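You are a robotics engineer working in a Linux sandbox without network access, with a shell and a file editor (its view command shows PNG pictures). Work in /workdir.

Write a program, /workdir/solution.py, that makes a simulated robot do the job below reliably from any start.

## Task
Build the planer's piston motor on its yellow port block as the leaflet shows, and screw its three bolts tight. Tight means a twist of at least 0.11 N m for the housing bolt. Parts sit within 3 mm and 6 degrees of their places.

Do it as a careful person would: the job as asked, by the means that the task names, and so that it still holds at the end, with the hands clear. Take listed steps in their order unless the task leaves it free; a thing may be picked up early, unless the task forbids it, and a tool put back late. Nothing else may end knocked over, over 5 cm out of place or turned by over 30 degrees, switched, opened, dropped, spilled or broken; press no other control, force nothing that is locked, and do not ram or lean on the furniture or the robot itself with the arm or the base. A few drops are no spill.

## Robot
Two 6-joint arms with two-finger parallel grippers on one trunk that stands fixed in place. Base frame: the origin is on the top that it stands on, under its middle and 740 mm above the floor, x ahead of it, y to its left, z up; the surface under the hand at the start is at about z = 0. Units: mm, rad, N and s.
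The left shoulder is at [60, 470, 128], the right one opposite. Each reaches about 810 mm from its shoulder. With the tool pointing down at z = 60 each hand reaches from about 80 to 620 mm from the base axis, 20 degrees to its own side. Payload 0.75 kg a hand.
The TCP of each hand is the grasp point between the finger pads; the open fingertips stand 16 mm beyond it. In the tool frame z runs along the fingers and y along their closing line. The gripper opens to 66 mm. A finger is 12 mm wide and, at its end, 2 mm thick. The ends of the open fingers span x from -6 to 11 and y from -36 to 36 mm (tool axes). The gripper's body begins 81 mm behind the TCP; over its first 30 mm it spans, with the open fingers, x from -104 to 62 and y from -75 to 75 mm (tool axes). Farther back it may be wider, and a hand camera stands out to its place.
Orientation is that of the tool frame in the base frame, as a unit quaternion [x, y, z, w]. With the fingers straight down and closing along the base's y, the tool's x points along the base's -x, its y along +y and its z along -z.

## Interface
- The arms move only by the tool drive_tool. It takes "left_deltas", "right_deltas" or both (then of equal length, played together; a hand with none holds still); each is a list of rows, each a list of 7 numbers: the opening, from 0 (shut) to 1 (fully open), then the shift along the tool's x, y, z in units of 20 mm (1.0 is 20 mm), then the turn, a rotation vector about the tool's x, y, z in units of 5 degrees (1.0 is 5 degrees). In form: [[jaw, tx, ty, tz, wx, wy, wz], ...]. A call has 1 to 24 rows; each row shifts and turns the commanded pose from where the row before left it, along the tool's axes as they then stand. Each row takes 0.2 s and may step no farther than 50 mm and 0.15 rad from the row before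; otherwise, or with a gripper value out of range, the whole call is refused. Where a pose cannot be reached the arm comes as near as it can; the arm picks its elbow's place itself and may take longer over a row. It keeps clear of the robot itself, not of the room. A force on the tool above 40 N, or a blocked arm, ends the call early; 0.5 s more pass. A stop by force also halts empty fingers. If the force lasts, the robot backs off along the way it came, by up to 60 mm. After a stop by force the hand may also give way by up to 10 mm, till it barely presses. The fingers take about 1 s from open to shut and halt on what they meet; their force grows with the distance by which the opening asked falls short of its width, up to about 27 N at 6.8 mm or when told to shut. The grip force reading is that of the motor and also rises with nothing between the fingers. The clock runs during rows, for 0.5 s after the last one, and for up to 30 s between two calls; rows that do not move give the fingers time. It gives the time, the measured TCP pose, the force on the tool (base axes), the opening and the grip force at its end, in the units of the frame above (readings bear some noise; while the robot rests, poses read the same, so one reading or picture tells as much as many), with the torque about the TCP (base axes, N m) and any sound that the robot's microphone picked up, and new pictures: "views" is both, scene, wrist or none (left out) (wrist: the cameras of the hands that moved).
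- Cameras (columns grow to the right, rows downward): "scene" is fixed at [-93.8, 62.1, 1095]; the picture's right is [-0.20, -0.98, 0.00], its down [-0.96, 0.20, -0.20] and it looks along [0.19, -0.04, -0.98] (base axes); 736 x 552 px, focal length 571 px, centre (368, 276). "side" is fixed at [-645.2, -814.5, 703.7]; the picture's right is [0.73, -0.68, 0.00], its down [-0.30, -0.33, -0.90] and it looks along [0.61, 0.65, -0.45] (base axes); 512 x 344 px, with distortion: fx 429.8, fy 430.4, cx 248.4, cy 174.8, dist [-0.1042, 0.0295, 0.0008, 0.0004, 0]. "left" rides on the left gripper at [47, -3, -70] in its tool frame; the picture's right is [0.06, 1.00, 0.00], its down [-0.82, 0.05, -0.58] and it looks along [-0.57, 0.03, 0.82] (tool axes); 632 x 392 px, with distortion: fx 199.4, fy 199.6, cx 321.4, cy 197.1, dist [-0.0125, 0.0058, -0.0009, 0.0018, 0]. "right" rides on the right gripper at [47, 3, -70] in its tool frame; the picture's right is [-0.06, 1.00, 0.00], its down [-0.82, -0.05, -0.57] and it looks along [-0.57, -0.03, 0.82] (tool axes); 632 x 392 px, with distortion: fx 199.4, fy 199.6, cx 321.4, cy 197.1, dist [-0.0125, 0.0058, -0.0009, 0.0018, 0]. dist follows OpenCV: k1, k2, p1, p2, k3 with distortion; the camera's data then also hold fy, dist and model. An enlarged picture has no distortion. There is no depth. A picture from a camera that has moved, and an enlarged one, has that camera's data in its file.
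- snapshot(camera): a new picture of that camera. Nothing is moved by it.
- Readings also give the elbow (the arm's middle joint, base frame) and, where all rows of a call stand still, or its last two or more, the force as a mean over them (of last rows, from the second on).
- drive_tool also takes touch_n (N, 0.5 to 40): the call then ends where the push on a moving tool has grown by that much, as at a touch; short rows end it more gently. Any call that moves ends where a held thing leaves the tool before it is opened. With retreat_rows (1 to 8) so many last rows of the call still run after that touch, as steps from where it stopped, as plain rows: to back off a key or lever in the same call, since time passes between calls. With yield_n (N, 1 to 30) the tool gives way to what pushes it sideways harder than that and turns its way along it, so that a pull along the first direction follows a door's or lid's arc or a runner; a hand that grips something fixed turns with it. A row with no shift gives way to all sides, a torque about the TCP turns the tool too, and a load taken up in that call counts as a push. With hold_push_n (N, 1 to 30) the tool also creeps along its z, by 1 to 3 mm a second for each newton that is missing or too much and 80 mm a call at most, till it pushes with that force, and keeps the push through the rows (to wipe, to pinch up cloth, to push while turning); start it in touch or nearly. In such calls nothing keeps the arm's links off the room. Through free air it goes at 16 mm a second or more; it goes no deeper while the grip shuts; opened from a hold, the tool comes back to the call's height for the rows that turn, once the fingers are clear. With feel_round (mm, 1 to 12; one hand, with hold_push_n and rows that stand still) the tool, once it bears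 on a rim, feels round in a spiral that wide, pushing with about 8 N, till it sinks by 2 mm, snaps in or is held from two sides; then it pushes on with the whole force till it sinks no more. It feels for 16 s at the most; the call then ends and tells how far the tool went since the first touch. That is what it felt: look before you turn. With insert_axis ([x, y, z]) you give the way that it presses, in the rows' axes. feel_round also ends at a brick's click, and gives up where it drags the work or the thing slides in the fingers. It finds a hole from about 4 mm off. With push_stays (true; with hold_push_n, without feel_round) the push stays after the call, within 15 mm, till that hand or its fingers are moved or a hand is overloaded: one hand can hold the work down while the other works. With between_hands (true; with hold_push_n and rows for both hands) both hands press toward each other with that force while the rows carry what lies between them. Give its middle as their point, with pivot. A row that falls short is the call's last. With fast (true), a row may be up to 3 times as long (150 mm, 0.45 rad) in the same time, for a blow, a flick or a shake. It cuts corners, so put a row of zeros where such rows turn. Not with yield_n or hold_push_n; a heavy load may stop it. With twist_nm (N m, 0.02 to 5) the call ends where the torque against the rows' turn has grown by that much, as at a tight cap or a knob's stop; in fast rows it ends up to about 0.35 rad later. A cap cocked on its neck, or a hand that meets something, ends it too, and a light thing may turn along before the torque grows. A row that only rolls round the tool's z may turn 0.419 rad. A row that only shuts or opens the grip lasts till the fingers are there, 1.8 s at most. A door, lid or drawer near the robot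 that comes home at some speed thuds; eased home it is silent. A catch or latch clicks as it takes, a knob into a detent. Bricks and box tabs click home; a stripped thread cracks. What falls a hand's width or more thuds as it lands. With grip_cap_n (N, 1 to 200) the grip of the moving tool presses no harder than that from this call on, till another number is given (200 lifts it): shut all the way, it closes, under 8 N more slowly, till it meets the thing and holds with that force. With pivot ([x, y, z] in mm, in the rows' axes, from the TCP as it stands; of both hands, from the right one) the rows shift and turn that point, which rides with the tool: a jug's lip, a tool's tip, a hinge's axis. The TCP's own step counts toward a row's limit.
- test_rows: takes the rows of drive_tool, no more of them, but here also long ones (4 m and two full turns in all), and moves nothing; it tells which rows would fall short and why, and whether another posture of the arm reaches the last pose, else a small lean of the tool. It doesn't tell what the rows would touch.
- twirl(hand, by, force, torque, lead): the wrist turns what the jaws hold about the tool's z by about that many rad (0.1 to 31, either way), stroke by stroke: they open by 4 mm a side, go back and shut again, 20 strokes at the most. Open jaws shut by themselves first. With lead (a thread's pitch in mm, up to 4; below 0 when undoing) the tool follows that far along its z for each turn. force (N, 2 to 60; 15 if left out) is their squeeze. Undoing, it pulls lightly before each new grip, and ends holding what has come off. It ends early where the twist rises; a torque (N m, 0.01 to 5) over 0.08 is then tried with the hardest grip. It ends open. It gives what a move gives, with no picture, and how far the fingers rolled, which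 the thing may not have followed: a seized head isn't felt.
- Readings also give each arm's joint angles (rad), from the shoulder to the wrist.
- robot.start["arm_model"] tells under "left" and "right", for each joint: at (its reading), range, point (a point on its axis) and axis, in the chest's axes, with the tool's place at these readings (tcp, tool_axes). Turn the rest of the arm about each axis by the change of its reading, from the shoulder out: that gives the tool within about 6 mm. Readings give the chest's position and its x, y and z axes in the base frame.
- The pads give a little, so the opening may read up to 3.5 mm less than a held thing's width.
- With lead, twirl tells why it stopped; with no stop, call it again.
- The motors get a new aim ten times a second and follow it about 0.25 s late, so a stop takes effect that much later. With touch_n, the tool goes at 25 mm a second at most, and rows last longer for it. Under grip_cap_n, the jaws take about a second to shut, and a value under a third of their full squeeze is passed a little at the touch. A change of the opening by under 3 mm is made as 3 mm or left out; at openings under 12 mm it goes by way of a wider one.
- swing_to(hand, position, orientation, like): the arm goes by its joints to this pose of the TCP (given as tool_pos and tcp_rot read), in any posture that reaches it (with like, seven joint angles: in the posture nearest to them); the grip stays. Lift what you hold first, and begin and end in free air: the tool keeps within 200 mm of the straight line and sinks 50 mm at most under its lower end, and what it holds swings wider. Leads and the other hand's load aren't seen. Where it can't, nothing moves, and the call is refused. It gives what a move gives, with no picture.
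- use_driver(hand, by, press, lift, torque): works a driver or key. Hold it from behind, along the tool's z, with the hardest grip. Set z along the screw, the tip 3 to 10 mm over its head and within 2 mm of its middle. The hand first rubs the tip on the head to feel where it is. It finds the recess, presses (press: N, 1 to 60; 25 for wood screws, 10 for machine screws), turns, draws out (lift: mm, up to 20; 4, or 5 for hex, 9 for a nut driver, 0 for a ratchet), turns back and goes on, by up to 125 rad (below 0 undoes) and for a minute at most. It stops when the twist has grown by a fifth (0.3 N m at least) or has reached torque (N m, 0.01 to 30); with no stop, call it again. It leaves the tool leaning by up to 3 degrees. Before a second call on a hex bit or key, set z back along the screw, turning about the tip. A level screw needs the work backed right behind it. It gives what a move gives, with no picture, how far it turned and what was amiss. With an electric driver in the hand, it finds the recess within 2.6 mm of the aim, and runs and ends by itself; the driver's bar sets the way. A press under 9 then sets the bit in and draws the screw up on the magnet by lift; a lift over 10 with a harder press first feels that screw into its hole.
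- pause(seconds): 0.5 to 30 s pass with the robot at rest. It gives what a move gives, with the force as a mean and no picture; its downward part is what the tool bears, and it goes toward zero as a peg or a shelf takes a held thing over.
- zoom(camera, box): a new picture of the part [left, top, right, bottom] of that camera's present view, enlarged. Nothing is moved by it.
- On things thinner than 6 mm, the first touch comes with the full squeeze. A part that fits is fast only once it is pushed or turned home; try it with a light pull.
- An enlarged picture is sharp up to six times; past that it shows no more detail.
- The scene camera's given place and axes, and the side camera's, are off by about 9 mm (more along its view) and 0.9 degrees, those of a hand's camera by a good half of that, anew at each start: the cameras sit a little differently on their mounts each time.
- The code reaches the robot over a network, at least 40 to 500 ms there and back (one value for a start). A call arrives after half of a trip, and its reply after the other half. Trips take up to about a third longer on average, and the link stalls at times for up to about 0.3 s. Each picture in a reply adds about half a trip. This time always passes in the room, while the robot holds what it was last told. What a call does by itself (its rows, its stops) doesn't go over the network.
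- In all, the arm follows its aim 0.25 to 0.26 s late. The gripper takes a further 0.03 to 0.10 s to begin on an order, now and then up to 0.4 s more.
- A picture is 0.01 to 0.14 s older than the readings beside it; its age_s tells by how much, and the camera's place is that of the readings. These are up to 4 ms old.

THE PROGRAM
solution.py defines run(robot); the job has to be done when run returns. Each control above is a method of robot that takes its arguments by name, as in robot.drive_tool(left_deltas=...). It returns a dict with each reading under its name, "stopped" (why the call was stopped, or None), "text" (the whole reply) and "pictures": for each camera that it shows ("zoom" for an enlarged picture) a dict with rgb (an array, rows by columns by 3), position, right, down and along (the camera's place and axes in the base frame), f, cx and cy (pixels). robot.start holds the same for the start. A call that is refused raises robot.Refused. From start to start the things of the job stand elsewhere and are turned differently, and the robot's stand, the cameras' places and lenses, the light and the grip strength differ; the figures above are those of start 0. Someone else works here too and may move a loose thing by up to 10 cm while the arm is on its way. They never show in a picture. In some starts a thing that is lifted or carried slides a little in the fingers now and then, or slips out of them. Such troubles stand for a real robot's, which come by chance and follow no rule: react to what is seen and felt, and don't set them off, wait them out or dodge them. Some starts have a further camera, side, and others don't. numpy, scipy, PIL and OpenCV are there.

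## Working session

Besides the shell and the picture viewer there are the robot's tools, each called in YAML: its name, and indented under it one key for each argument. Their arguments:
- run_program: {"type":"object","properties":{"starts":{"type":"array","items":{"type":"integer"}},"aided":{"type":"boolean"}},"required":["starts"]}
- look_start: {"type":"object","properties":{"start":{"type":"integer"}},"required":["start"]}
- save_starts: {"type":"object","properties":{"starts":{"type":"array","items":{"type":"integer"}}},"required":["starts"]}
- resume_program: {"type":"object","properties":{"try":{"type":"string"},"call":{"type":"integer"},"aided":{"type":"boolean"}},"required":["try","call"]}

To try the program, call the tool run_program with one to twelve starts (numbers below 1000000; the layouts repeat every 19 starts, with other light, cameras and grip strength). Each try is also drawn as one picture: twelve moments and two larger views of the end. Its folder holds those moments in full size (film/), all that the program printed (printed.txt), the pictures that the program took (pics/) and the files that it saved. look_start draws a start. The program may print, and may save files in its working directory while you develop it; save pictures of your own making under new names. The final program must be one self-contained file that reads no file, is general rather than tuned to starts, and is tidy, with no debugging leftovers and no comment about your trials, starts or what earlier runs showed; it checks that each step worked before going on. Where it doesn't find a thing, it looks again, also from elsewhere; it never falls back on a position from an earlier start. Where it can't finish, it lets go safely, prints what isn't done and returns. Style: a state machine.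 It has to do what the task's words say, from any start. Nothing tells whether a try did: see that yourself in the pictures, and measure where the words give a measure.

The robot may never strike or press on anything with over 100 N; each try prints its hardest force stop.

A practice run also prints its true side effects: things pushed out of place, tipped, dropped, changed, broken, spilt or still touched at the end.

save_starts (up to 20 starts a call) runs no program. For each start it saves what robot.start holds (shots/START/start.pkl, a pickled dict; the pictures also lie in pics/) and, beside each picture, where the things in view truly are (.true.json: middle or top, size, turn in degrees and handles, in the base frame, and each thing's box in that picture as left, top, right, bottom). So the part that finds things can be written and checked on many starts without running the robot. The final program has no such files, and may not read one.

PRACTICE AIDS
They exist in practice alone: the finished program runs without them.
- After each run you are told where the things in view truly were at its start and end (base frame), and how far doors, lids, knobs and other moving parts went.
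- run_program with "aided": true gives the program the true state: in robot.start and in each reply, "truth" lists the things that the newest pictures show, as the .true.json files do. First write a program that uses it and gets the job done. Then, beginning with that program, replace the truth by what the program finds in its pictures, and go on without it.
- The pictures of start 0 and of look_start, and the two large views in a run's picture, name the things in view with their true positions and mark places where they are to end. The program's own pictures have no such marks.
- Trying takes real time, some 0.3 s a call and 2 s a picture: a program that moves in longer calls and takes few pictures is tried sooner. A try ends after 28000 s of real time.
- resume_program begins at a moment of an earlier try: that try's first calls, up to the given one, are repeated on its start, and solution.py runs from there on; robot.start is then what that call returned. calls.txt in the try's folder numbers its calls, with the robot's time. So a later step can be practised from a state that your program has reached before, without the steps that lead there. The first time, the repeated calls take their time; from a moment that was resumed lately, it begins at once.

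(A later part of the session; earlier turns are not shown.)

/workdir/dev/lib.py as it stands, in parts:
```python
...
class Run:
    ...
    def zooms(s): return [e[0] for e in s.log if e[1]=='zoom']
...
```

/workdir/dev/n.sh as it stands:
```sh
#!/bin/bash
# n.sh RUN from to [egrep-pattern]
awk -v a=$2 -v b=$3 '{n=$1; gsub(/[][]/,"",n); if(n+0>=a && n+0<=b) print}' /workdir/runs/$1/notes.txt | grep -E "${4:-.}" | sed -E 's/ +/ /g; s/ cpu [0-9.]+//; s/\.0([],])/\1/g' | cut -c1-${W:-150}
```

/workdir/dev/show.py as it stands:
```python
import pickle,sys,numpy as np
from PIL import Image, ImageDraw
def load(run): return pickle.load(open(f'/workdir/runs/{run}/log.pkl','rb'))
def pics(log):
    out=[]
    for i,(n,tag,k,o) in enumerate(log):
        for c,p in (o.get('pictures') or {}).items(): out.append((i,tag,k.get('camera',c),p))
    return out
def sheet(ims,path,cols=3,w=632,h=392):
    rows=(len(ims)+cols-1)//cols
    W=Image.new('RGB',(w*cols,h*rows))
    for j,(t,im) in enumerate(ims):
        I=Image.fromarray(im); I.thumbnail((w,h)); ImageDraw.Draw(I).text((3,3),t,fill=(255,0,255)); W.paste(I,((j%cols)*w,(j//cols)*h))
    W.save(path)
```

```bash
cd /workdir; cat src/20_vision.py src/15_parts.py; cat dev/harness.py
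```

```text
# --------------------------------------------------------------------------------------- vision

class View:
    """A picture without distortion. `mask` marks the pixels to ignore, such as those of the fingers."""

    def __init__(self, picture):
        self.rgb = picture["rgb"]
        self.f = picture["f"]
        self.centre = np.array([picture["cx"], picture["cy"]]) - 0.5
        axes = np.array([picture["right"], picture["down"], picture["along"]], float).T
        self.given = pose(picture["position"], Rotation.from_matrix(axes).as_matrix())
        self.image = cv2.GaussianBlur(32 * np.sqrt(self.rgb.astype(np.float32) + 16), (0, 0), 0.8)
        self.lightness = 2 * np.log(np.median(self.image[::8, ::8, 1]))
        self.mask = np.zeros(self.rgb.shape[:2], np.uint8)

    def project(self, points):
        """Pixels of points given in the camera's frame."""
        return self.f * points[..., :2] / np.maximum(points[..., 2:], 1.0) + self.centre

    def shows(self, pixels, border=3):
        height, width = self.mask.shape
        u, v = np.round(pixels).astype(int).T
        inside = (u >= border) & (u < width - border) & (v >= border) & (v < height - border)
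        inside[inside] = self.mask[v[inside], u[inside]] == 0
        return inside

    def sample(self, image, pixels):
        u, v = (np.ascontiguousarray(pixels[..., i], np.float32) for i in (0, 1))
        return cv2.remap(image, u, v, cv2.INTER_LINEAR, borderMode=cv2.BORDER_REPLICATE)

    def tints(self, pixels):
        """How much warmer than wood the colour is, and how much lighter than most of the picture."""
        red, green, blue = np.moveaxis(2 * np.log(self.sample(self.image, pixels)), -1, 0)
        return np.dstack([np.clip(red - blue - 0.35, -0.3, 0.55), np.clip(green - self.lightness, -0.8, 0.1)])

    def normals(self, points, tangents):
        """Pixels of edge points, and the edges' normals in the picture."""
        pixels = self.project(points)
        step = self.project(points + 0.01 * tangents) - pixels
        step /= np.linalg.norm(step, axis=1, keepdims=True) + 1e-12
        return pixels, np.c_[step[:, 1], -step[:, 0]]

    def crossings(self, pixels, normals, reach):
        """Offsets and strengths (0 to 1) of the picture's edges that cross the given normals."""
        offsets = np.arange(-reach - 2, reach + 3, dtype=float)
        along = np.c_[-normals[:, 1], normals[:, 0]]
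        line = pixels[:, None] + offsets[:, None] * normals[:, None]
        left, middle, right = (self.sample(self.image, line + k * along[:, None]) for k in (-1.2, 0, 1.2))
        smooth = (left + middle + right) / 3
        slope = np.linalg.norm(smooth[:, 2:] - smooth[:, :-2], axis=2) / 2
        askew = np.linalg.norm(right - left, axis=2)[:, 2:-2] / 2.4
        before, here, after = slope[:, :-2], slope[:, 1:-1], slope[:, 2:]
        peak = (here > before) & (here >= after)
        shift = np.where(peak, 0.5 * (before - after) / np.minimum(before - 2 * here + after, -1e-6), 0)
        clear = np.maximum(here - 1.5 * askew, 0)
        return offsets[2:-2] + shift, np.where(peak, clear ** 2 / (clear ** 2 + 12.0 ** 2), 0)


def visible_edges(view, shape, T, others=()):
    """The shape's edge points that the view shows, with their directions, in the camera's frame.

    T is its pose in that frame. `others` lists what may hide it, as (shape, pose less T's position).
    """
    points, tangents = shape.contours(inv(T)[:3, 3])
    points, tangents = apply(T, points), tangents @ T[:3, :3].T
    keep = np.flatnonzero((points[:, 2] > 10) & view.shows(view.project(points)))
    screens = [(screen, pose(T[:3, 3]) @ place, -1.0) for screen, place in others]
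    for screen, place, slack in screens + [(shape, T, 0.12)]:
        back = inv(place)
        keep = keep[~screen.hides(apply(back, points[keep]), back[:3, 3], slack)]
    return points[keep], tangents[keep]


class Fit:
    """A pose in the camera's frame, and what the picture tells of it.

    `support` (0 to 1) is how well the picture bears it out at `count` edge points; `merit` is that
    less a toll for straying from where it was expected.
    """

    def __init__(self, T, count=0, support=0.0, merit=0.0, information=np.zeros((6, 6))):
        self.T, self.count, self.support, self.merit, self.information = T, count, support, merit, information


def pixel_jacobian(view, points, normals, origin):
    """How edge points move along their normals under a twist about `origin`."""
    scale = view.f / points[:, 2:]
    pull = scale * np.c_[normals, -(normals * points[:, :2]).sum(axis=1) / points[:, 2]]
    return np.c_[pull, np.cross(points - origin, pull)]


def fit_edges(view, shape, T, prior, doubt, others, blur):
    """Refines a pose T whose edges may be off by `blur` pixels. `doubt` is the prior's covariance."""
    stiffness = np.linalg.inv(doubt)
    for stage, sigma in enumerate([s for s in (8, 5, 3, 2, 1.4) if s <= blur] + [1.0, 0.8]):
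        if stage % 2 == 0:
            points, tangents = visible_edges(view, shape, T, others)
            if len(points) < 12:
                return Fit(prior)
            local, local_tangents = apply(inv(T), points), tangents @ T[:3, :3]
        anchors, normals = view.normals(apply(T, local), local_tangents @ T[:3, :3].T)
        offsets, strengths = view.crossings(anchors, normals, int(2.5 * sigma + 2))
        for _ in range(6):
            points = apply(T, local)
            gaps = offsets - ((view.project(points) - anchors) * normals).sum(axis=1)[:, None]
            votes = strengths * np.exp(-0.5 * (gaps / sigma) ** 2)
            total = votes.sum(axis=1)
            pulls = (votes * gaps).sum(axis=1) / (total + 1e-9)
            weights = total / (total + 0.25) / (6 * sigma ** 2)
            J = pixel_jacobian(view, points, normals, T[:3, 3])
            information = J.T @ (J * weights[:, None])
            T = moved(T, np.linalg.solve(information + stiffness,
                                         J.T @ (weights * pulls) + stiffness @ twist_between(T, prior)))
    support, stray = votes.max(axis=1).mean(), twist_between(prior, T)
    return Fit(T, len(points), support, support - 0.004 * stray @ stiffness @ stray, information)


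def shift_search(view, points, tangents, reach):
    """The turn about the camera, by up to `reach` pixels, that lays edge points best on the picture's edges."""
    pixels, normals = view.normals(points, tangents)
    scale = min(1.0, 24 / reach)
    reach = int(np.ceil(reach * scale))
    field = edge_field(cv2.resize(view.image, None, fx=scale, fy=scale, interpolation=cv2.INTER_AREA))
    field = cv2.copyMakeBorder(field, *[reach + 1] * 4, cv2.BORDER_CONSTANT, value=0)
    u, v = np.round((pixels + 0.5) * scale - 0.5).astype(int).T + 1
    template = np.zeros((np.ptp(v) + 1, np.ptp(u) + 1, 2), np.float32)
    np.add.at(template, (v - v.min(), u - u.min()), doubled(normals))
    window = field[v.min():v.max() + 2 * reach + 1, u.min():u.max() + 2 * reach + 1]
    shift = (np.array(cv2.minMaxLoc(cv2.matchTemplate(window, template, cv2.TM_CCORR))[3]) - reach) / scale
    middle = pixels.mean(axis=0) - view.centre
    a, b = (np.r_[p, view.f] / np.linalg.norm(np.r_[p, view.f]) for p in (middle, middle + shift))
    return rot(np.cross(a, b))


def locate(view, shape, prior, doubt, others=()):
    """Fits a shape that is expected at `prior`, searching as widely as the covariance `doubt` asks."""
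    points, tangents = visible_edges(view, shape, prior, others)
    if len(points) < 12:
        return Fit(prior)
    J = pixel_jacobian(view, points, view.normals(points, tangents)[1], prior[:3, 3])
    blur = np.sqrt(((J @ doubt) * J).sum(axis=1).max())
    axis = prior[:3, 2]
    swing = min(2 * np.sqrt(axis @ doubt[3:, 3:] @ axis), shape.period / 2)
    count = int(swing * shape.radius / 3 + 0.5)
    seeds = [prior @ upright(yaw=yaw) for yaw in np.arange(-count, count + 1) * swing / (count + 0.5)]
    lean = np.sqrt(np.linalg.eigvalsh(prior[:3, :2].T @ doubt[3:, 3:] @ prior[:3, :2])[0])
    if lean * shape.height > 8:
        seeds += [prior @ pose(rotation=rot([x, y, 0])) for x, y in np.r_[ring(0.7 * lean, 6), ring(1.4 * lean, 10)]]
    fits = []
    for T in seeds:
        fits.append(fit_edges(view, shape, T, prior, doubt, others, min(blur + 1, 3)))
        points, tangents = visible_edges(view, shape, T, others)
        if blur > 3 and len(points) >= 12:
            turn = shift_search(view, points, tangents, 2.5 * blur)
            T = pose(turn @ T[:3, 3], (turn if blur > 25 else np.eye(3)) @ T[:3, :3])
            fits.append(fit_edges(view, shape, T, prior, doubt, others, 2 + blur / 4))
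    return max(fits, key=lambda fit: fit.merit)


def tint_pattern(shape, eye):
    """Points on a rod and beside it, as seen from the eye, with weights for their tints."""
    side, points, weights = np.cross(UP, eye) / np.hypot(*eye[:2]), [], []
    for z0, z1, on, beside, tint in TINTS[shape][1]:
        for offsets, sign in (([on, 0.6 * on], 1), ([beside, beside + 2], -1)):
            patch = [UP * z + side * y for z in np.arange(z0, z1, 2) for y in np.r_[offsets, np.negative(offsets)]]
            points += patch
            weights += [np.multiply(tint, sign / len(patch))] * len(patch)
    return np.array(points), np.array(weights)


def tint_merit(view, shape, T):
    """What the colours say for (above 0) or against a rod that is seen from the side at T."""
    points, weights = tint_pattern(shape, inv(T)[:3, 3])
    pixels = view.project(apply(T, points))
    return (weights * view.tints(pixels[None])[0])[view.shows(pixels)].sum() - TINTS[shape][0]


def doubled(directions):
    """Directions as vectors at twice their angle, so that opposite ones are alike."""
    x, y = directions[..., 0], directions[..., 1]
    return np.stack([x * x - y * y, 2 * x * y], axis=-1)


def edge_field(image, soften=1.0):
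    """Each pixel's edge direction as a doubled vector, of length near 1 on a clear edge."""
    slopes = np.stack([cv2.Sobel(image, cv2.CV_32F, 1, 0), cv2.Sobel(image, cv2.CV_32F, 0, 1)], axis=-1) / 8
    field = doubled(slopes).sum(axis=2) / ((slopes ** 2).sum(axis=(2, 3)) + 14.0 ** 2)[..., None]
    return cv2.GaussianBlur(field.astype(np.float32), (0, 0), soften)


def attitudes(shape, floors, tilts, step):
    """Poses of a shape that rests on a floor with its middle over the origin, `step` mm apart at its ends."""
    poses = []
    for tilt in tilts:
        lever = max(shape.height * np.sin(tilt), shape.radius) / 2 if tilt else shape.radius
        for yaw in np.arange(0, (2 * np.pi if tilt else shape.period) + 1e-6, step / lever):
            T = pose(rotation=rot(UP * yaw) @ rot([0, tilt, 0])) @ pose(-shape.middle)
            poses += [raised(T, floor - shape.bottom(T)) for floor in floors]
    return poses


def flattened(shape, T, eye):
    """What a shape should look like from the eye, cast onto the nearest of a few levels.

    Gives points there, each with the weights for its edge's doubled direction and for its tints.
    """
    local = apply(inv(T), eye)
    points, tangents = shape.contours(local)
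    shown = ~shape.hides(points, local, 0.12)
    points, tangents = apply(T, points[shown]), tangents[shown] @ T[:3, :3].T
    tangents = tangents - (eye - points) / (eye - points)[:, 2:] * tangents[:, 2:]
    lengths = np.linalg.norm(tangents, axis=1, keepdims=True) + 1e-9
    weights = np.c_[-doubled(tangents / lengths) * np.minimum(lengths, 1), np.zeros((len(points), 2))]
    weights /= np.sqrt(np.minimum(lengths, 1).sum())
    if shape in RODS:
        patch, tints = tint_pattern(shape, local)
        points, weights = np.r_[points, apply(T, patch)], np.r_[weights, np.c_[0 * tints, 12 * tints]]
    rays = (eye - points) / (eye - points)[:, 2:]
    return np.round(points + rays * (np.round(points[:, 2:] / 6) * 6 - points[:, 2:]), 3), weights


def plan_search(view, camera, shape, floors, tilts, area, count):
    """The `count` places in an area (x0, y0, x1, y1) where a shape matches the picture best, as (score, pose)."""
    cell = np.clip(max(shape.radius, shape.height / 2) / 28, 1.0, 2.5)
    eye = camera[:3, 3] - np.array([area[0] + area[2], area[1] + area[3], 0]) / 2
    margin = int((max(shape.radius, shape.height / 2 * any(tilts)) + 16) / cell)
    xs, ys = (area[i] + cell * np.arange(-margin, int((area[i + 2] - area[i]) / cell) + margin + 1) for i in (0, 1))
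    grid = np.stack(np.meshgrid(xs, ys), axis=-1)
    image = cv2.GaussianBlur(view.image, (0, 0), max(0.3, 0.4 * cell * view.f / np.linalg.norm(eye)))

    @functools.lru_cache(None)
    def field(z):
        pixels = view.project(apply(inv(camera), np.dstack([grid, np.full(grid.shape[:2], z)])))
        shown = view.shows(pixels.reshape(-1, 2)).reshape(*grid.shape[:2], 1)
        return np.dstack([edge_field(view.sample(image, pixels)), view.tints(pixels)]) * shown

    poses = attitudes(shape, floors, tilts, 2 * cell)
    height, width = len(ys) - 2 * margin, len(xs) - 2 * margin
    best, owner = np.full((height, width), -1.0), 0
    for index, T in enumerate(poses):
        points, weights = flattened(shape, T, eye)
        cells, score = np.clip(np.round(points[:, :2] / cell).astype(int) + margin, 0, 2 * margin), 0
        for z in np.unique(points[:, 2]):
            u, v = cells[points[:, 2] == z].T
            template = np.zeros((np.ptp(v) + 1, np.ptp(u) + 1, 4), np.float32)
            np.add.at(template, (v - v.min(), u - u.min()), weights[points[:, 2] == z])
            window = field(z)[v.min():v.max() + height, u.min():u.max() + width]
            score = score + cv2.matchTemplate(window, template, cv2.TM_CCORR)
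        best, owner = np.maximum(best, score), np.where(score > best, index, owner)
    places = []
    for _ in range(count):
        v, u = np.unravel_index(best.argmax(), best.shape)
        places.append((best[v, u], pose((xs[u + margin], ys[v + margin], 0)) @ poses[owner[v, u]]))
        cv2.circle(best, (int(u), int(v)), int(15 / cell), -1.0, -1)
    return places
AXIS = (0, 0)
LUGS = ring(47, 3)
BORES = ring(21.5, 9)
FLANGE = [(x, y, 10) for x, y in LUGS] + [(0, 0, 40)]
WASHERS = [(x, y) for x in (-63, 63) for y in (-73, 73)]
PINS = [(-24, 0), (24, 0)]
BLOCK = Shape("port block", [
    Solid([(0, 0), (0, 10)], discs=[(x, y, 8) for x in (-67, 67) for y in (-77, 77)], spacing=2),
    *[Solid([(6.85, 10, False), (6.85, 11.3)], discs=[(x, y, 0)]) for x, y in WASHERS],
    Solid([(0, 10), (0, 44)], [(LUGS, [(4.1, 20, False), (4.1, 41.8), (6.4, 44)])], FLANGE),
    Solid([(32, 44), (32, 46.8), (30.8, 48)]),
    Solid([(10, 48), (10, 57.5), (8.5, 59)], [(AXIS, [(5.4, 48, False), (5.4, 57.5), (6.85, 59)])]),
    *[Solid([(2, 48), (2, 51, False), (0.5, 53, False)], discs=[(x, y, 0)], spacing=0.7) for x, y in PINS],
], 2 * np.pi)
VALVE = Shape("valve plate", [Solid([(29.5, 0), (29.5, 4.65, False), (29.15, 5)], [
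    (AXIS, [(10.35, 0), (10.35, 3.8), (11.55, 5)]), (PINS, [(2.65, 0), (2.65, 3.8), (3.85, 5)])])], np.pi,
    [np.c_[ring(radius, 136, phase)[:35], np.full(35, 5)] for radius in (19, 23.9) for phase in (45 * DEG, 225 * DEG)])
BARREL = Shape("cylinder barrel", [
    Solid([(30, 0), (30, 39.8, False), (29.8, 40)], [(BORES, [(6.2, 5, False), (6.2, 39.2), (7, 40)])]),
    Solid([(10, 40), (10, 47.1), (9.1, 48)], [(AXIS, [(7.3, 40, False), (7.3, 47), (8.3, 48)])])], 40 * DEG)
GUIDE = Shape("ball guide", [Solid([(14.5, 0), (14.5, 7.6), (14.1, 8), (12.55, 8), (12.3, 11, False), (11.2, 14)],
                                   [(AXIS, [(11.3, 0, False), (10.35, 1), (10.35, 14)])], spacing=0.6)])
RETAINER = Shape("piston retainer", [Solid([(30, 0), (30, 3.65, False), (29.65, 4)], [
    (AXIS, [(13, 0), (13, 4)]), (BORES, [(6.57, 0), (6.57, 4)])])], 40 * DEG)
PISTON = Shape("piston", [Solid([(4.4, 0), (5.95, 1.6), (5.95, 34.6), (5.2, 35.4), (5.2, 36.3, False), (5.9, 39, False),
                                 (5.9, 45, False), (7, 45), (7, 49)], spacing=0.5)])
ROTOR = Shape("retainer with its pistons", RETAINER.solids + [
    Solid([(7, 4), (7, 8)], discs=[(x, y, 0)], spacing=0.8) for x, y in BORES], 40 * DEG)
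SHAFT = Shape("drive shaft", [Solid([(5, 0), (5, 15, False), (5.8, 15, False), (5.8, 22, False), (7.2, 24, False),
                                     (7.2, 46.5, False), (9.5, 46.5), (9.5, 60), (8, 61.5), (8, 105.5), (6.5, 107)],
                                    spacing=0.6)])
THRUST = Shape("thrust plate", [Solid([(29.5, 0), (29.5, 4.65, False), (29.15, 5)],
                                      [(AXIS, [(9.95, 0), (9.95, 3.8), (11.15, 5)])])])
HOUSING = Shape("motor housing", [
    Solid([(36.4, 0), (36.4, 72, False)]),
    *[Solid([(10, 0), (10, 72, False)], discs=[(x, y, 0)]) for x, y in LUGS],
    Solid([(0, 72), (0, 79.8, False), (-0.2, 80)], [(LUGS, [(4.5, 72, False), (4.5, 78.8), (5.8, 80)])], FLANGE),
    Solid([(15.1, 80), (15.1, 98)], [(AXIS, [(8.8, 80, False), (8.8, 98)])])], 120 * DEG)
HEXAGON = np.c_[ring(1, 6, 30 * DEG), np.zeros(6)]
BOLT = Shape("housing bolt", [
    Solid([(2.8, 0, False), (3.9, 2.7), (3.9, 88.5, False), (8.5, 88.5), (8.5, 90.5)], spacing=0.6),
    Solid([(0, 90.5), (0, 98.7)], discs=7.5 * HEXAGON, spacing=0.5),
    Solid([(0, 98.7, False), (0, 100)], discs=6.55 * HEXAGON, spacing=0.5),
], 60 * DEG, [np.linspace(corner + 91 * UP, corner + 98.3 * UP, 14) for corner in 7.5 * HEXAGON])

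TRAY_HOLES = [(x, y) for x in (-46, 0, 46) for y in (-46, 0, 46)]
TRAY = Shape("piston tray", [
    Solid([(0, 0, False), (0, 4)], discs=[(x, y, 5) for x in (-58, 58) for y in (-78, 78)], spacing=2),
    Solid([(0, 4, False), (0, 18.3)], [(TRAY_HOLES, [(7.4, 4, False), (7.4, 18.3)])],
          [(x, y, 4) for x in (-59, 59) for y in (-59, 59)], spacing=1.5)], np.pi)
SHAFT_HOLE = (0, 69)
BOLT_HOLES = [(0, 23), (0, -23), (0, -69)]
STAND = Shape("bolt stand", [
    Solid([(0, 0, False), (0, 4)], discs=[(x, y, 5) for x in (-13, 13) for y in (-100, 100)], spacing=1.5),
    Solid([(0, 4, False), (0, 34)], [(SHAFT_HOLE, [(8.2, 4, False), (8.2, 34)]), (BOLT_HOLES, [(5.1, 4, False), (5.1, 34)])],
          [(x, y, 4) for x in (-14, 14) for y in (-81, 81)], spacing=1.5)], 2 * np.pi)
RAIL_TOP = 13.0
RAIL = Shape("plate rail", [Solid([(0, 0, False), (0, RAIL_TOP)], spacing=3,
                                  discs=[(x, y, 1) for x in (-125, 125) for y in (-16, 16)])], np.pi)
DISCS = {BARREL: 40, RETAINER: 4, VALVE: 5, THRUST: 5}
RODS = (PISTON, SHAFT, BOLT)
# How a fallen rod stands out from what it lies on. First the contrast that says nothing either way, then
# stretches of the rod: from and to, offsets on it and beside it, and weights for being warmer and lighter.
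TINTS = {PISTON: (0.28, [(39, 48, 4, 10, (1, 0)), (4, 33, 2.5, 9, (-0.6, 0))]),
         SHAFT: (0.0, [(3, 21, 3, 7.5, (-0.3, 0)), (63, 104, 5.5, 10.5, (-0.4, 0))]),
         BOLT: (0.42, [(21, 86, 2, 6.5, (0, -0.3)), (92, 99, 6, 10, (0, -0.5))])}
WEIGHTS = {BARREL: 3.5, HOUSING: 3.0, SHAFT: 1.3, VALVE: 0.9, THRUST: 0.9}
# The tilts, in degrees, at which a lost part is looked for. A rod lies flat at the last one.
TILTS = {PISTON: [0, 89], SHAFT: [0, 70, 90], BOLT: [0, 70, 87], VALVE: [0, 20], RETAINER: [0, 20], THRUST: [0, 20],
         GUIDE: [0, 25], BARREL: [0, 15], HOUSING: [0, 10]}


# ======================= DEV HARNESS
import pickle, time, os, sys, io, traceback
np.set_printoptions(linewidth=200, suppress=True, precision=2)
CAP=[3000]; LOG=[]; FITS=[]; CALL=[0]; T0=time.time()
_note=open('notes.txt','a',buffering=1)
def note(*a): print('[%d]'%CALL[0],*a,file=_note)
TR={}
def log_truth(tr):
    for t in (tr['things'] if isinstance(tr,dict) else tr):
        k=t.get('name'); v=[t.get(a) for a in('centre','yaw','tilt')]
        key=(k,str(v))
        if key not in TR: TR[key]=1; note('     truth',k,v)
class Rec:
    def __init__(s, robot): s.r=robot; s.start=robot.start; s.Refused=robot.Refused; s.tag=''; s.last=robot.start
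    def __getattr__(s,n):
        f=getattr(s.r,n)
        def g(**k):
            CALL[0]+=1
            if n=='test_rows': return f(**k)
            if time.time()-T0>CAP[0]: raise TimeoutError('dev cap')
            o=f(**k)
            for c,p in (o.get('pictures') or {}).items(): p['call']=CALL[0]
            r={a:b for a,b in o.items() if a not in('pictures',)}
            if n=='zoom': r['cam']={a:b for a,b in o['pictures']['zoom'].items() if a!='rgb'}
            else:
                s.last=o
                if n in('drive_tool','swing_to') and not o.get('stopped'): r.pop('text',None)
            if o.get('stopped'): note(n,'STOPPED',o.get('stopped'))
            if o.get('truth'): log_truth(o['truth'])
            for a in o:
                if 'sound' in a or 'heard' in a: note('SOUND',a,o[a])
            LOG.append((CALL[0],n,s.tag,k,r))
            return o
        return g
_vi=View.__init__
def _view_init(self,p): _vi(self,p); self.call=p.get('call',0)
View.__init__=_view_init
_locate=locate
def locate(view,shape,prior,doubt,others=(),**k):
    t=time.process_time(); f=_locate(view,shape,prior,doubt,others,**k); d=twist_between(prior,f.T)
    R=prior[:3,:3]
    FITS.append(dict(call=view.call,shape=shape.name,prior=prior,doubt=doubt,others=[(s.name,T) for s,T in others],T=f.T,support=f.support,merit=f.merit,mask=cv2.imencode('.png',view.mask)[1]))
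    note('   fit %-16s f%4d sup %.2f mer %.2f d'%(shape.name,view.f,f.support,f.merit),d[:3]@R,np.degrees(d[3:]@R),'chi %.1f cpu %.2f'%(np.sqrt(d@np.linalg.solve(doubt,d)),time.process_time()-t))
    return f
class _P(pickle.Pickler):
    def persistent_id(s,o):
        if isinstance(o,Rec): return ('robot',0)
        if isinstance(o,Shape): return ('shape',o.name)
        if isinstance(o,type) and globals().get(o.__name__) is o: return ('class',o.__name__)
        if isinstance(o,np.ndarray) and o.ndim==3 and o.size>100000: return ('none',0)
def checkpoint(obj,name):
    with open('state_%04d_%s.pkl'%(CALL[0],name),'wb') as f: _P(f).dump(obj)
    if name.startswith('check'): dump()
def restore(path,robot):
    class U(pickle.Unpickler):
        def persistent_load(s,i):
            if i[0]=='robot': return robot
            if i[0]=='none': return None
            if i[0]=='class': return globals()[i[1]]
            return [v for v in globals().values() if isinstance(v,Shape) and v.name==i[1]][0]
    CALL[0]=int(os.path.basename(path).split('_')[1])
    return U(open(path,'rb')).load()
def dump():
    pickle.dump((LOG,FITS),open('log.pkl','wb'))
def run(robot):
    cv2.setNumThreads(1)
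    rob=Rec(robot)
    try: dev_main(rob)
    except Exception: traceback.print_exc(limit=-4,file=sys.stdout); note(traceback.format_exc())
    finally: dump(); print('calls',CALL[0],'wall %.0f cpu %.0f'%(time.time()-T0,time.process_time()))
_follow=Arm.follow
def follow(self,path,free=True):
    q0=self.joints; _follow(self,path,free); J=self.chain.forward(self.joints)[1]; e=self.joints-path[-1]
    note('  mv',self.name[0],'n',len(path),'dq',np.round(1000*(path[-1]-q0)).astype(int),'mm',np.round(J[:3]@e,1),'tcp',np.round(self.tool()[:3,3],1),'' if free else 'contact')
Arm.follow=follow
START=int(os.getcwd().split('start')[-1].split('_')[0])
def _state(name):
    f=getattr(Job,name)
    def g(self):
        left=self.steps+self.untightened; st=left[0] if left else None
        note('STATE',name,st and st.part.shape.name,len(self.steps),'t=%.0f'%self.robot.last['time'])
        try: r=f(self)
        except Exception as e:
            note('TROUBLE',name,st and st.part.shape.name,len(self.steps),repr(e)[:200]); self.next='recover'; checkpoint(self,'trouble%d'%len(self.steps)); dump(); raise
        finally:
            if name=='check':
                e=twist_between(st.place(),st.part.pose); note('PLACED',st.part.shape.name,e[:3],e[3:]/DEG)
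        if name=='fetch': note('GRASPED',st.part.shape.name,self.arm.width,self.arm.grip[:3,3],rotvec(self.arm.grip[:3,:3]@DOWN)/DEG)
        if name in('survey','measure'):
            for t in self.things: note('   at',t.shape.name,t.pose[:3,3],'%.1f'%(yaw_of(t.pose)/DEG))
        if name in('check','measure','tighten','fetch'): self.next=r.__name__; checkpoint(self,'%s%d'%(name,len(self.steps)))
        return r
    g.__name__=name; setattr(Job,name,g)
for _n in 'survey measure fetch shift hang fit check start_thread tighten recover find give_up finish'.split(): _state(_n)
_height=Fitter.height
def _h(self,step,level):
    h=_height(self,step,level); c=sys._getframe(1).f_code.co_name
    if c in('enter','insert','sink','tighten') and (CALL[0],id(level))!=getattr(self,'_l',0): note(' h',c,'z%.0f'%level.position()[2],step.part.pose[:3,3]-level.position(),'F',self.robot.last[self.arm.name+'_force']); self._l=(CALL[0],id(level))
    return h
Fitter.height=_h
_cg=Sight.check_grip
def _cg2(self,arm,view):
    g=arm.grip; _cg(self,arm,view); d=twist_between(g,arm.grip)
    if np.abs(d[:3]).max()>1.5 or np.abs(d[3:]).max()>0.03: note('SLID',arm.load.shape.name,d[:3],d[3:]/DEG)
Sight.check_grip=_cg2
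_roll=Arm.roll
def _roll2(self,a,p,**k):
    r=_roll(self,a,p,**k); note(' roll %.2f'%a,'q %.2f'%self.joints[5],'twist',self.twist,'w',self.width,'STOP' if r else ''); return r
Arm.roll=_roll2
_confirm=Hands.confirm
MERITS=[]
_match=Sight.match
def _match2(self,eye,view,thing):
    f=_match(self,eye,view,thing); MERITS.append((thing,f.merit*min(1,f.count/120))); return f
Sight.match=_match2
def _confirm2(self,thing,guess,*a):
    MERITS.clear(); r=_confirm(self,thing,guess,*a); note('CONFIRM',thing.shape.name,r,np.array([m for t,m in MERITS if t is thing]),apply(guess,thing.shape.middle),'%.0f'%(tilt_of(guess)/DEG),'->',thing.middle,'%.0f'%(tilt_of(thing.pose)/DEG)); return r
Hands.confirm=_confirm2
_comb=Hands.comb
def _comb2(self,thing,area,floors,turn):
    r=_comb(self,thing,area,floors,turn); note('COMB',np.round(area),turn,[np.round(apply(T,thing.shape.middle)).tolist() for T in r]); return r
Hands.comb=_comb2
_cs=Sight.check_swing
def _cs2(self,arm,pivot):
    _cs(self,arm,pivot); p=arm.load; note('SWUNG',p.shape.name,'tilt %.0f slant %.0f'%(tilt_of(p.pose)/DEG,slant_of(arm.grip)/DEG),p.middle,'w',arm.width,'pivot',apply(inv(arm.grip),pivot))
Sight.check_swing=_cs2
_bh=Hands.best_hold
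def _bh2(self,arm,thing,headings):
    c=CALL[0]; h,cost=_bh(self,arm,thing,headings); note('HOLD',thing.shape.name,'%.0f/%.0f/%.1f'%(h.station,h.width,h.past),'cost %.0f crowd %.0f'%(cost,self.crowding(h.tool(),h.opening,thing)),'head %.0f lean %.0f'%(h.heading/DEG,h.lean/DEG),h.tool()[:3,3],'tests',CALL[0]-c); return h,cost
Hands.best_hold=_bh2
def resume(rob,run,name):
    import glob
    job=restore(sorted(glob.glob('/workdir/runs/%s/state_*_%s.pkl'%(run,name)))[0],rob); return job
def dev_main(rob):
    job=Job(rob); job.run(job.survey)
```

```bash
cd /workdir; for s in 0 2 4 5 7; do echo == $s; W=170 dev/n.sh 044_start$s 0 99999 'DROPPED|TROUBLE|STATE' | tail -14; done; cat dev/lib.py | head -120; cat dev/d1.py
```

```text
== 0
[104] STATE check motor housing 4 t=229
[105] STATE fetch housing bolt 3 t=229
[122] STATE fit housing bolt 3 t=262
[140] STATE check housing bolt 3 t=302
[141] STATE start_thread housing bolt 3 t=302
[155] STATE fetch housing bolt 2 t=331
[169] STATE fit housing bolt 2 t=356
[172] DROPPED housing bolt row 13 of 26 [204.46 -47.59 258.2 ]
[172] TROUBLE fit housing bolt 2 Trouble('rehearsed drop')
[172] STATE recover housing bolt 2 t=362
[174] STATE find housing bolt 2 t=366
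[434] TROUBLE find housing bolt 2 Lost('the housing bolt is nowhere to be seen')
[434] STATE give_up housing bolt 2 t=1396
[434] STATE finish housing bolt 2 t=1396
== 2
[165] STATE start_thread housing bolt 3 t=299
[183] STATE fetch housing bolt 2 t=332
[198] STATE fit housing bolt 2 t=355
[201] DROPPED housing bolt row 3 of 26 [ 237.66 -240.98 243.37]
[201] TROUBLE fit housing bolt 2 Trouble('rehearsed drop')
[201] STATE recover housing bolt 2 t=359
[203] STATE find housing bolt 2 t=362
[268] STATE fetch housing bolt 2 t=536
[272] TROUBLE fetch housing bolt 2 Trouble('the housing bolt is not where it should be')
[272] STATE recover housing bolt 2 t=543
[273] STATE find housing bolt 2 t=545
[519] TROUBLE find housing bolt 2 Lost('the housing bolt is nowhere to be seen')
[519] STATE give_up housing bolt 2 t=1414
[519] STATE finish housing bolt 2 t=1414
== 4
[115] STATE fit housing bolt 3 t=239
[118] DROPPED housing bolt row 4 of 22 [ 255.13 -183.34 243.3 ]
[118] TROUBLE fit housing bolt 3 Trouble('rehearsed drop')
[118] STATE recover housing bolt 3 t=243
[120] STATE find housing bolt 3 t=247
[153] STATE fetch housing bolt 3 t=314
[165] STATE fit housing bolt 3 t=335
[168] DROPPED housing bolt row lift [ 256.45 -272.15 156.06]
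[168] TROUBLE fit housing bolt 3 Trouble('rehearsed drop')
[168] STATE recover housing bolt 3 t=340
[170] STATE find housing bolt 3 t=343
[379] TROUBLE find housing bolt 3 Lost('the housing bolt is nowhere to be seen')
[379] STATE give_up housing bolt 3 t=1153
[379] STATE finish housing bolt 3 t=1153
== 5
[191] STATE find housing bolt 3 t=371
[199] STATE fetch housing bolt 3 t=384
[213] STATE fit housing bolt 3 t=407
[236] STATE check housing bolt 3 t=452
[237] STATE start_thread housing bolt 3 t=452
[259] STATE fetch housing bolt 2 t=492
[272] STATE fit housing bolt 2 t=514
[275] DROPPED housing bolt row 3 of 25 [ 238.98 -282.98 242.03]
[275] TROUBLE fit housing bolt 2 Trouble('rehearsed drop')
[275] STATE recover housing bolt 2 t=519
[277] STATE find housing bolt 2 t=522
[549] TROUBLE find housing bolt 2 Lost('the housing bolt is nowhere to be seen')
[549] STATE give_up housing bolt 2 t=1471
[549] STATE finish housing bolt 2 t=1471
== 7
[110] STATE fit housing bolt 3 t=215
[113] DROPPED housing bolt row 16 of 23 [267.42 -12.92 266.33]
[113] TROUBLE fit housing bolt 3 Trouble('rehearsed drop')
[113] STATE recover housing bolt 3 t=222
[115] STATE find housing bolt 3 t=225
[163] STATE fetch housing bolt 3 t=326
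[176] STATE fit housing bolt 3 t=345
[179] DROPPED housing bolt row 5 of 27 [ 243.22 -197.19 242.52]
[179] TROUBLE fit housing bolt 3 Trouble('rehearsed drop')
[179] STATE recover housing bolt 3 t=350
[181] STATE find housing bolt 3 t=352
[380] TROUBLE find housing bolt 3 Lost('the housing bolt is nowhere to be seen')
[380] STATE give_up housing bolt 3 t=1150
[380] STATE finish housing bolt 3 t=1150
import glob,sys,pickle,json,os,time
sys.path.insert(0,'/workdir/dev')
for _f in sorted(glob.glob('/workdir/src/*.py')): exec(compile(open(_f).read(),_f,'exec'))
from show import load,pics,sheet
from PIL import Image
np.set_printoptions(linewidth=200,suppress=True,precision=2)
SH={v.name:v for v in list(globals().values()) if isinstance(v,Shape)}
class Run:
    def __init__(s,name):
        s.dir=glob.glob('/workdir/runs/'+name)[0]; s.log,s.fits=pickle.load(open(s.dir+'/log.pkl','rb')); s.by={e[0]:e for e in s.log}
        z=s.zooms(); f=sorted(glob.glob(s.dir+'/pics/*_zoom.png'),key=lambda n:int(os.path.basename(n).split('_')[0])); s.files=dict(zip(z,f[-len(z):]))
    def zooms(s): return [e[0] for e in s.log if e[1]=='zoom']
    def view(s,call):
        p=dict(s.by[call][4]['cam']); p['rgb']=np.array(Image.open(s.files[call]).convert('RGB')); v=View(p); v.call=call
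        for f in s.fits:
            if f['call']==call: v.mask=cv2.imdecode(f['mask'],0); break
        return v
    def draw(s,call,k=1.5,prior=False,crop=None):
        v=s.view(call); im=cv2.resize(v.rgb,None,fx=k,fy=k,interpolation=cv2.INTER_CUBIC); t=str(call)
        for f in s.fits:
            if f['call']==call and f['shape'] in SH:
                oth=[(SH[n],T) for n,T in f['others'] if n in SH]
                if prior: overlay(v,SH[f['shape']],f['prior'],oth,k,(255,0,0),im)
                overlay(v,SH[f['shape']],f['T'],oth,k,(0,255,0),im); t+=' %s %.2f'%(f['shape'].split()[-1],f['support'])
        return t,im
def overlay(view,shape,T,others=(),k=2,color=(0,255,0),im=None):
    if im is None: im=cv2.resize(view.rgb,None,fx=k,fy=k,interpolation=cv2.INTER_CUBIC)
    p,t=visible_edges(view,shape,T,others)
    for u,v in np.round((view.project(p)+.5)*k-.5).astype(int): im[v,u]=color
    return im
def crop_to(im,view,shape,T,k=2,pad=20):
    p,t=visible_edges(view,shape,T); q=(view.project(p)+.5)*k
    a=np.maximum(q.min(0)-pad,0).astype(int); b=(q.max(0)+pad).astype(int)
    return im[a[1]:b[1],a[0]:b[0]]
def rectify(v,T,w,z0,z1,k=8,gain=1.0):
    """view resampled on the plane through the part's axis that faces the camera, with a mm grid"""
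    eye=inv(T)[:3,3]; d=eye[:2]/np.hypot(*eye[:2]); side=np.array([-d[1],d[0],0])
    xs=np.arange(-w,w,1/k); zs=np.arange(z1,z0,-1/k); P=xs[None,:,None]*side+zs[:,None,None]*UP
    im=v.sample(v.rgb,v.project(apply(T,P))); im=(255*(im/255.)**(1/gain)).astype('u1')
    for z in range(int(z0)+1,int(z1)):
        y=int((z1-z)*k); im[y,:(16 if z%5==0 else 6)]=(255,0,0); im[y,-(16 if z%5==0 else 6):]=(255,0,0)
        if z%5==0:
            im[y,::4]=(255,0,0); cv2.putText(im,str(z),(17,y+4),0,.4,(255,0,255))
    for x in range(-int(w)+1,int(w)):
        u=int((x+w)*k); im[::(4 if x%5==0 else 10**9),u]=(0,255,0)
        for z in range(int(z0)//10*10+10,int(z1),10): y=int((z1-z)*k); im[max(y-3,0):y+3,u]=(0,255,0)
    return im,np.hypot(*eye[:2]),eye[2]
def samples(runs,shape,least=0.2,cam=None,minf=0):
    out=[]
    for name in runs:
        r=Run(name)
        for f in r.fits:
            c=r.by[f['call']][3]['camera']
            if f['shape']==shape and f['support']>least and c!='scene' and r.by[f['call']][4]['cam']['f']>minf:
                out.append([r.view(f['call']),f['T'].copy(),[(SH[n],T) for n,T in f['others'] if n in SH],name[:3]+name[9:]+':%d'%f['call'],f['prior']])
    return out
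def bundle(make,p0,S,sigmas=(4,3,2,2,1.4,1.4,1,1,.8,.8),sp=1.5,pose_sd=(10,10,10,.05,.05,.05),use_prior=False):
    names=list(p0); th=np.array([p0[k] for k in names],float); t0=th.copy(); n=len(th)
    for sigma in sigmas:
        sh=make(**dict(zip(names,th))); alt=[make(**dict(zip(names,th+1e-4*np.eye(n)[i]))) for i in range(n)]
        N=n+6*len(S); A=np.zeros((N,N)); b=np.zeros(N); A[:n,:n]=np.eye(n)/sp**2; b[:n]=(t0-th)/sp**2; sup=[]
        for k,s in enumerate(S):
            v,T,oth=s[:3]; eye=inv(T)[:3,3]; P,Tn=sh.contours(eye); pts=apply(T,P); keep=np.flatnonzero((pts[:,2]>10)&v.shows(v.project(pts)))
            for (sc,pl),sl in [(o,-1.0) for o in oth]+[((sh,T),0.12)]:
                bk=inv(pl); keep=keep[~sc.hides(apply(bk,pts[keep]),bk[:3,3],sl)]
            pts=pts[keep]; an,no=v.normals(pts,Tn[keep]@T[:3,:3].T); off,st=v.crossings(an,no,int(2.5*sigma+2))
            vo=st*np.exp(-.5*(off/sigma)**2); tot=vo.sum(1); pull=(vo*off).sum(1)/(tot+1e-9); w=tot/(tot+.25)/(6*sigma**2); sup.append(vo.max(1).mean())
            J=pixel_jacobian(v,pts,no,T[:3,3]); D=np.zeros((len(keep),n))
            for i,a in enumerate(alt):
                Q=list(a.contours(eye))[0]
                if len(Q)==len(P): D[:,i]=(J[:,:3]*((Q-P)[keep]@T[:3,:3].T)).sum(1)/1e-4
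            idx=np.r_[np.arange(n),n+6*k+np.arange(6)]; M=np.c_[D,J]
            A[np.ix_(idx,idx)]+=M.T@(M*w[:,None]); b[idx]+=M.T@(w*pull)
            K=np.linalg.inv(spread(T,pose_sd)); A[np.ix_(idx[n:],idx[n:])]+=K
            if use_prior: b[idx[n:]]+=K@twist_between(T,s[4])
        d=np.linalg.solve(A,b)*1.3; th=th+d[:n]
        for k,s in enumerate(S): s[1]=moved(s[1],d[n+6*k:n+6*k+6])
    sd=np.sqrt(np.diag(np.linalg.inv(A))[:n]); print(' '.join('%s=%.2f(%.2f)'%x for x in zip(names,th,sd))); print(' support',np.array(sup))
    return make(**dict(zip(names,th))),dict(zip(names,th))
def show_fits(sh,S,path='/workdir/pics/c1.png',cols=3,w=632,h=392,k=2):
    sheet([(s[3],crop_to(overlay(s[0],sh,s[1],s[2],k),s[0],sh,s[1],k)) for s in S],path,cols,w,h)
class _U(pickle.Unpickler):
    def persistent_load(s,i):
        if i[0] in('robot','none'): return None
        if i[0]=='class': return globals()[i[1]]
        return SH[i[1]]
def state(path): return _U(open(path,'rb')).load()
from lib import *
r=Run(sys.argv[1]); k=float(sys.argv[2])
ims=[r.draw(int(c),k) if not c.startswith('r') else (c,cv2.resize(r.view(int(c[1:])).rgb,None,fx=k,fy=k,interpolation=cv2.INTER_CUBIC)) for c in sys.argv[3:]]
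sheet(ims,'/workdir/pics/c1.png',2 if len(ims)>1 else 1,int(632*k),int(392*k))
```

```bash
cd /workdir; ls runs/044_start0 | grep -v state_; ls runs/044_start0/film; cat dev/show.py; for s in 0 2 4 5 7; do tail -5 runs/044_start$s/printed.txt; done
```

```text
calls.txt
film
film.png
log.pkl
notes.txt
pics
printed.txt
solution.py
00_0s.png
01_69s.png
02_107s.png
03_153s.png
04_215s.png
05_297s.png
06_367s.png
07_553s.png
08_808s.png
09_1019s.png
10_1217s.png
11_1412s.png
import pickle,sys,numpy as np
from PIL import Image, ImageDraw
def load(run): return pickle.load(open(f'/workdir/runs/{run}/log.pkl','rb'))
def pics(log):
    out=[]
    for i,(n,tag,k,o) in enumerate(log):
        for c,p in (o.get('pictures') or {}).items(): out.append((i,tag,k.get('camera',c),p))
    return out
def sheet(ims,path,cols=3,w=632,h=392):
    rows=(len(ims)+cols-1)//cols
    W=Image.new('RGB',(w*cols,h*rows))
    for j,(t,im) in enumerate(ims):
        I=Image.fromarray(im); I.thumbnail((w,h)); ImageDraw.Draw(I).text((3,3),t,fill=(255,0,255)); W.paste(I,((j%cols)*w,(j//cols)*h))
    W.save(path)
Trouble: rehearsed drop
Trouble: the housing bolt is nowhere to be seen
Not fitted: housing bolt, housing bolt
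Bolts not tight: 3
calls 436 wall 2547 cpu 646
Trouble: the housing bolt is not where it should be
Trouble: the housing bolt is nowhere to be seen
Not fitted: housing bolt, housing bolt
Bolts not tight: 3
calls 522 wall 2629 cpu 679
Trouble: rehearsed drop
Trouble: the housing bolt is nowhere to be seen
Not fitted: housing bolt, housing bolt, housing bolt
Bolts not tight: 3
calls 382 wall 2330 cpu 594
Trouble: rehearsed drop
Trouble: the housing bolt is nowhere to be seen
Not fitted: housing bolt, housing bolt
Bolts not tight: 3
calls 552 wall 2643 cpu 687
Trouble: rehearsed drop
Trouble: the housing bolt is nowhere to be seen
Not fitted: housing bolt, housing bolt, housing bolt
Bolts not tight: 3
calls 383 wall 2370 cpu 623
```

```bash
cd /workdir; python3 -c "
from PIL import Image
import glob
for s in (0,2,4,5,7):
    f=sorted(glob.glob('runs/044_start%d/film/*.png'%s))[-1]; print(f,Image.open(f).size, Image.open('runs/044_start%d/film.png'%s).size)
"
```

```text
runs/044_start0/film/11_1412s.png (640, 400) (1280, 1000)
runs/044_start2/film/11_1436s.png (640, 400) (1280, 1000)
runs/044_start4/film/11_1178s.png (640, 400) (1280, 1000)
runs/044_start5/film/11_1494s.png (640, 400) (1280, 1000)
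runs/044_start7/film/11_1172s.png (640, 400) (1280, 1000)
```

View /workdir/runs/044_start0/film.png

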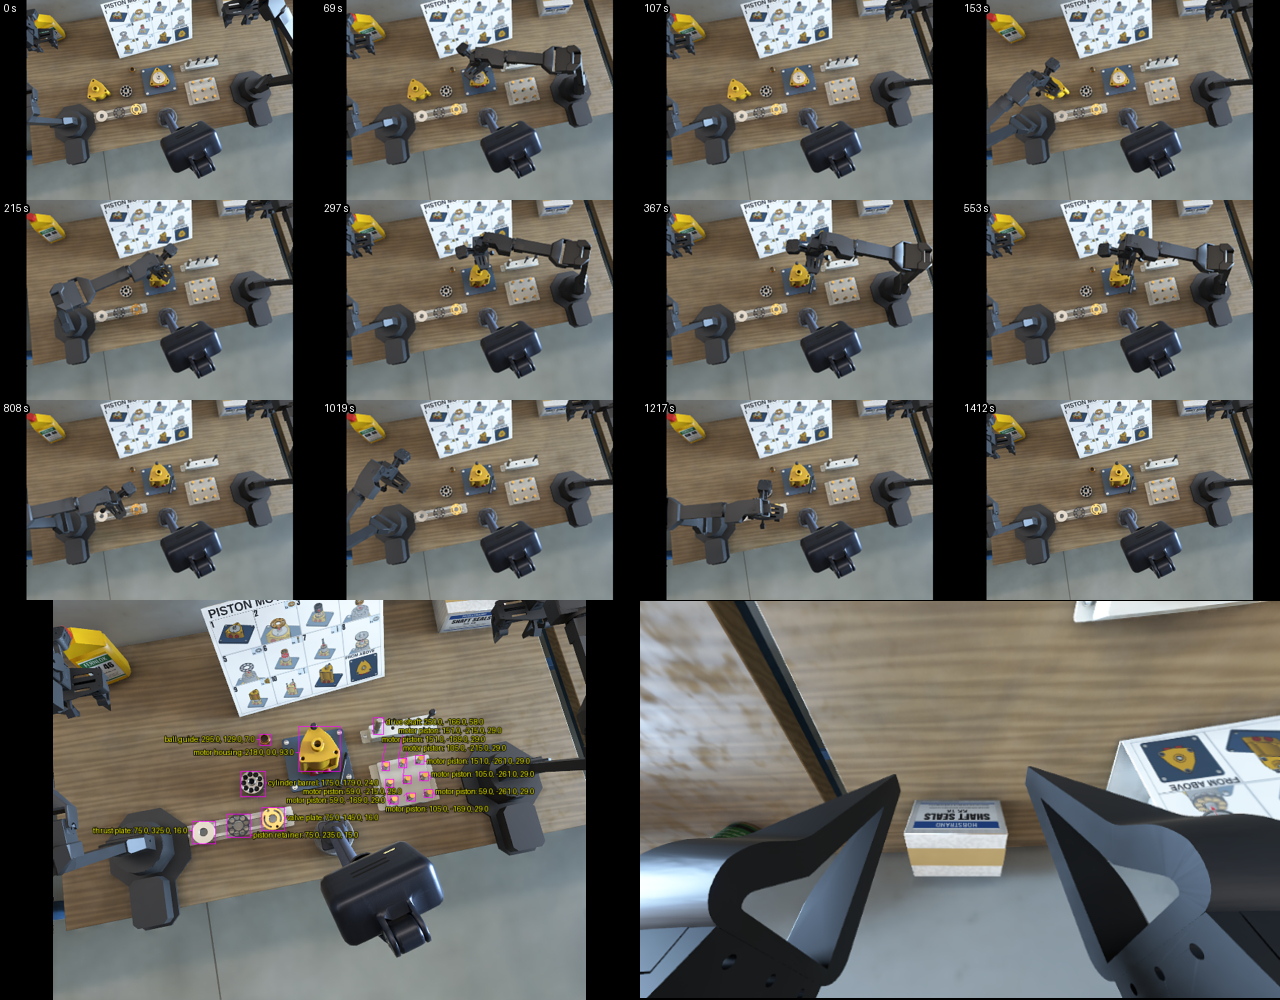

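```bash
cd /workdir; W=190 dev/n.sh 044_start0 170 260 'COMB|CONFIRM|SOUND|STOP'; cd dev; python3 - <<'E'
from lib import *
r=Run('044_start0'); print([z for z in r.zooms() if 170<z<260])
for e in r.log:
    if 170<=e[0]<=175: print(e[0],e[1],e[4].get('text','')[:300])
E
```

```text
[170] SOUND heard thud
[171] SOUND heard thud
[187] CONFIRM housing bolt False [0.12 0.48 0.07] [205.38 -46.18 53.71] 1 -> [209.67 -43.12 54.86] 3
[195] CONFIRM housing bolt False [0.12 0.06] [ 256.79 -259.53 53.71] 1 -> [ 256.79 -259.53 53.71] 1
[199] COMB [ 105. -146. 305. 54.] 0 []
[203] COMB [ 105. -146. 305. 54.] -1.3 [[172, -62, 14], [179, -64, 15], [169, -60, 17]]
[211] CONFIRM housing bolt False [0.11 0.11] [172.49 -61.51 14.1 ] 93 -> [172.49 -61.51 14.1 ] 93
[219] CONFIRM housing bolt False [-0.07 0.12] [178.7 -64. 15.3] 92 -> [178.7 -64. 15.3] 92
[223] COMB [137. -80. 293. 80.] 0 []
[227] COMB [ 137. -240. 293. -80.] 0 []
[231] COMB [-20. -80. 137. 80.] 0 []
[235] COMB [293. -80. 450. 80.] 0 []
[239] COMB [ -20. -240. 137. -80.] 0 []
[243] COMB [ 293. -240. 450. -80.] 0 []
[249] COMB [137. 80. 293. 240.] 0 []
[253] COMB [137. -80. 293. 80.] 1.3 [[170, -60, 17], [180, -64, 16], [159, -55, 17]]
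[177, 178, 181, 182, 186, 187, 190, 191, 194, 195, 198, 199, 202, 203, 206, 207, 210, 211, 214, 215, 218, 219, 222, 223, 226, 227, 230, 231, 234, 235, 238, 239, 242, 243, 248, 249, 252, 253, 259]
170 drive_tool 
171 drive_tool 
172 swing_to 
173 drive_tool 
174 drive_tool 
175 swing_to 
```

```bash
cd /workdir/dev; python3 d1.py 044_start0 1.0 r198 r202 r206 r210 r214 r253
```

```text
(no output)
```

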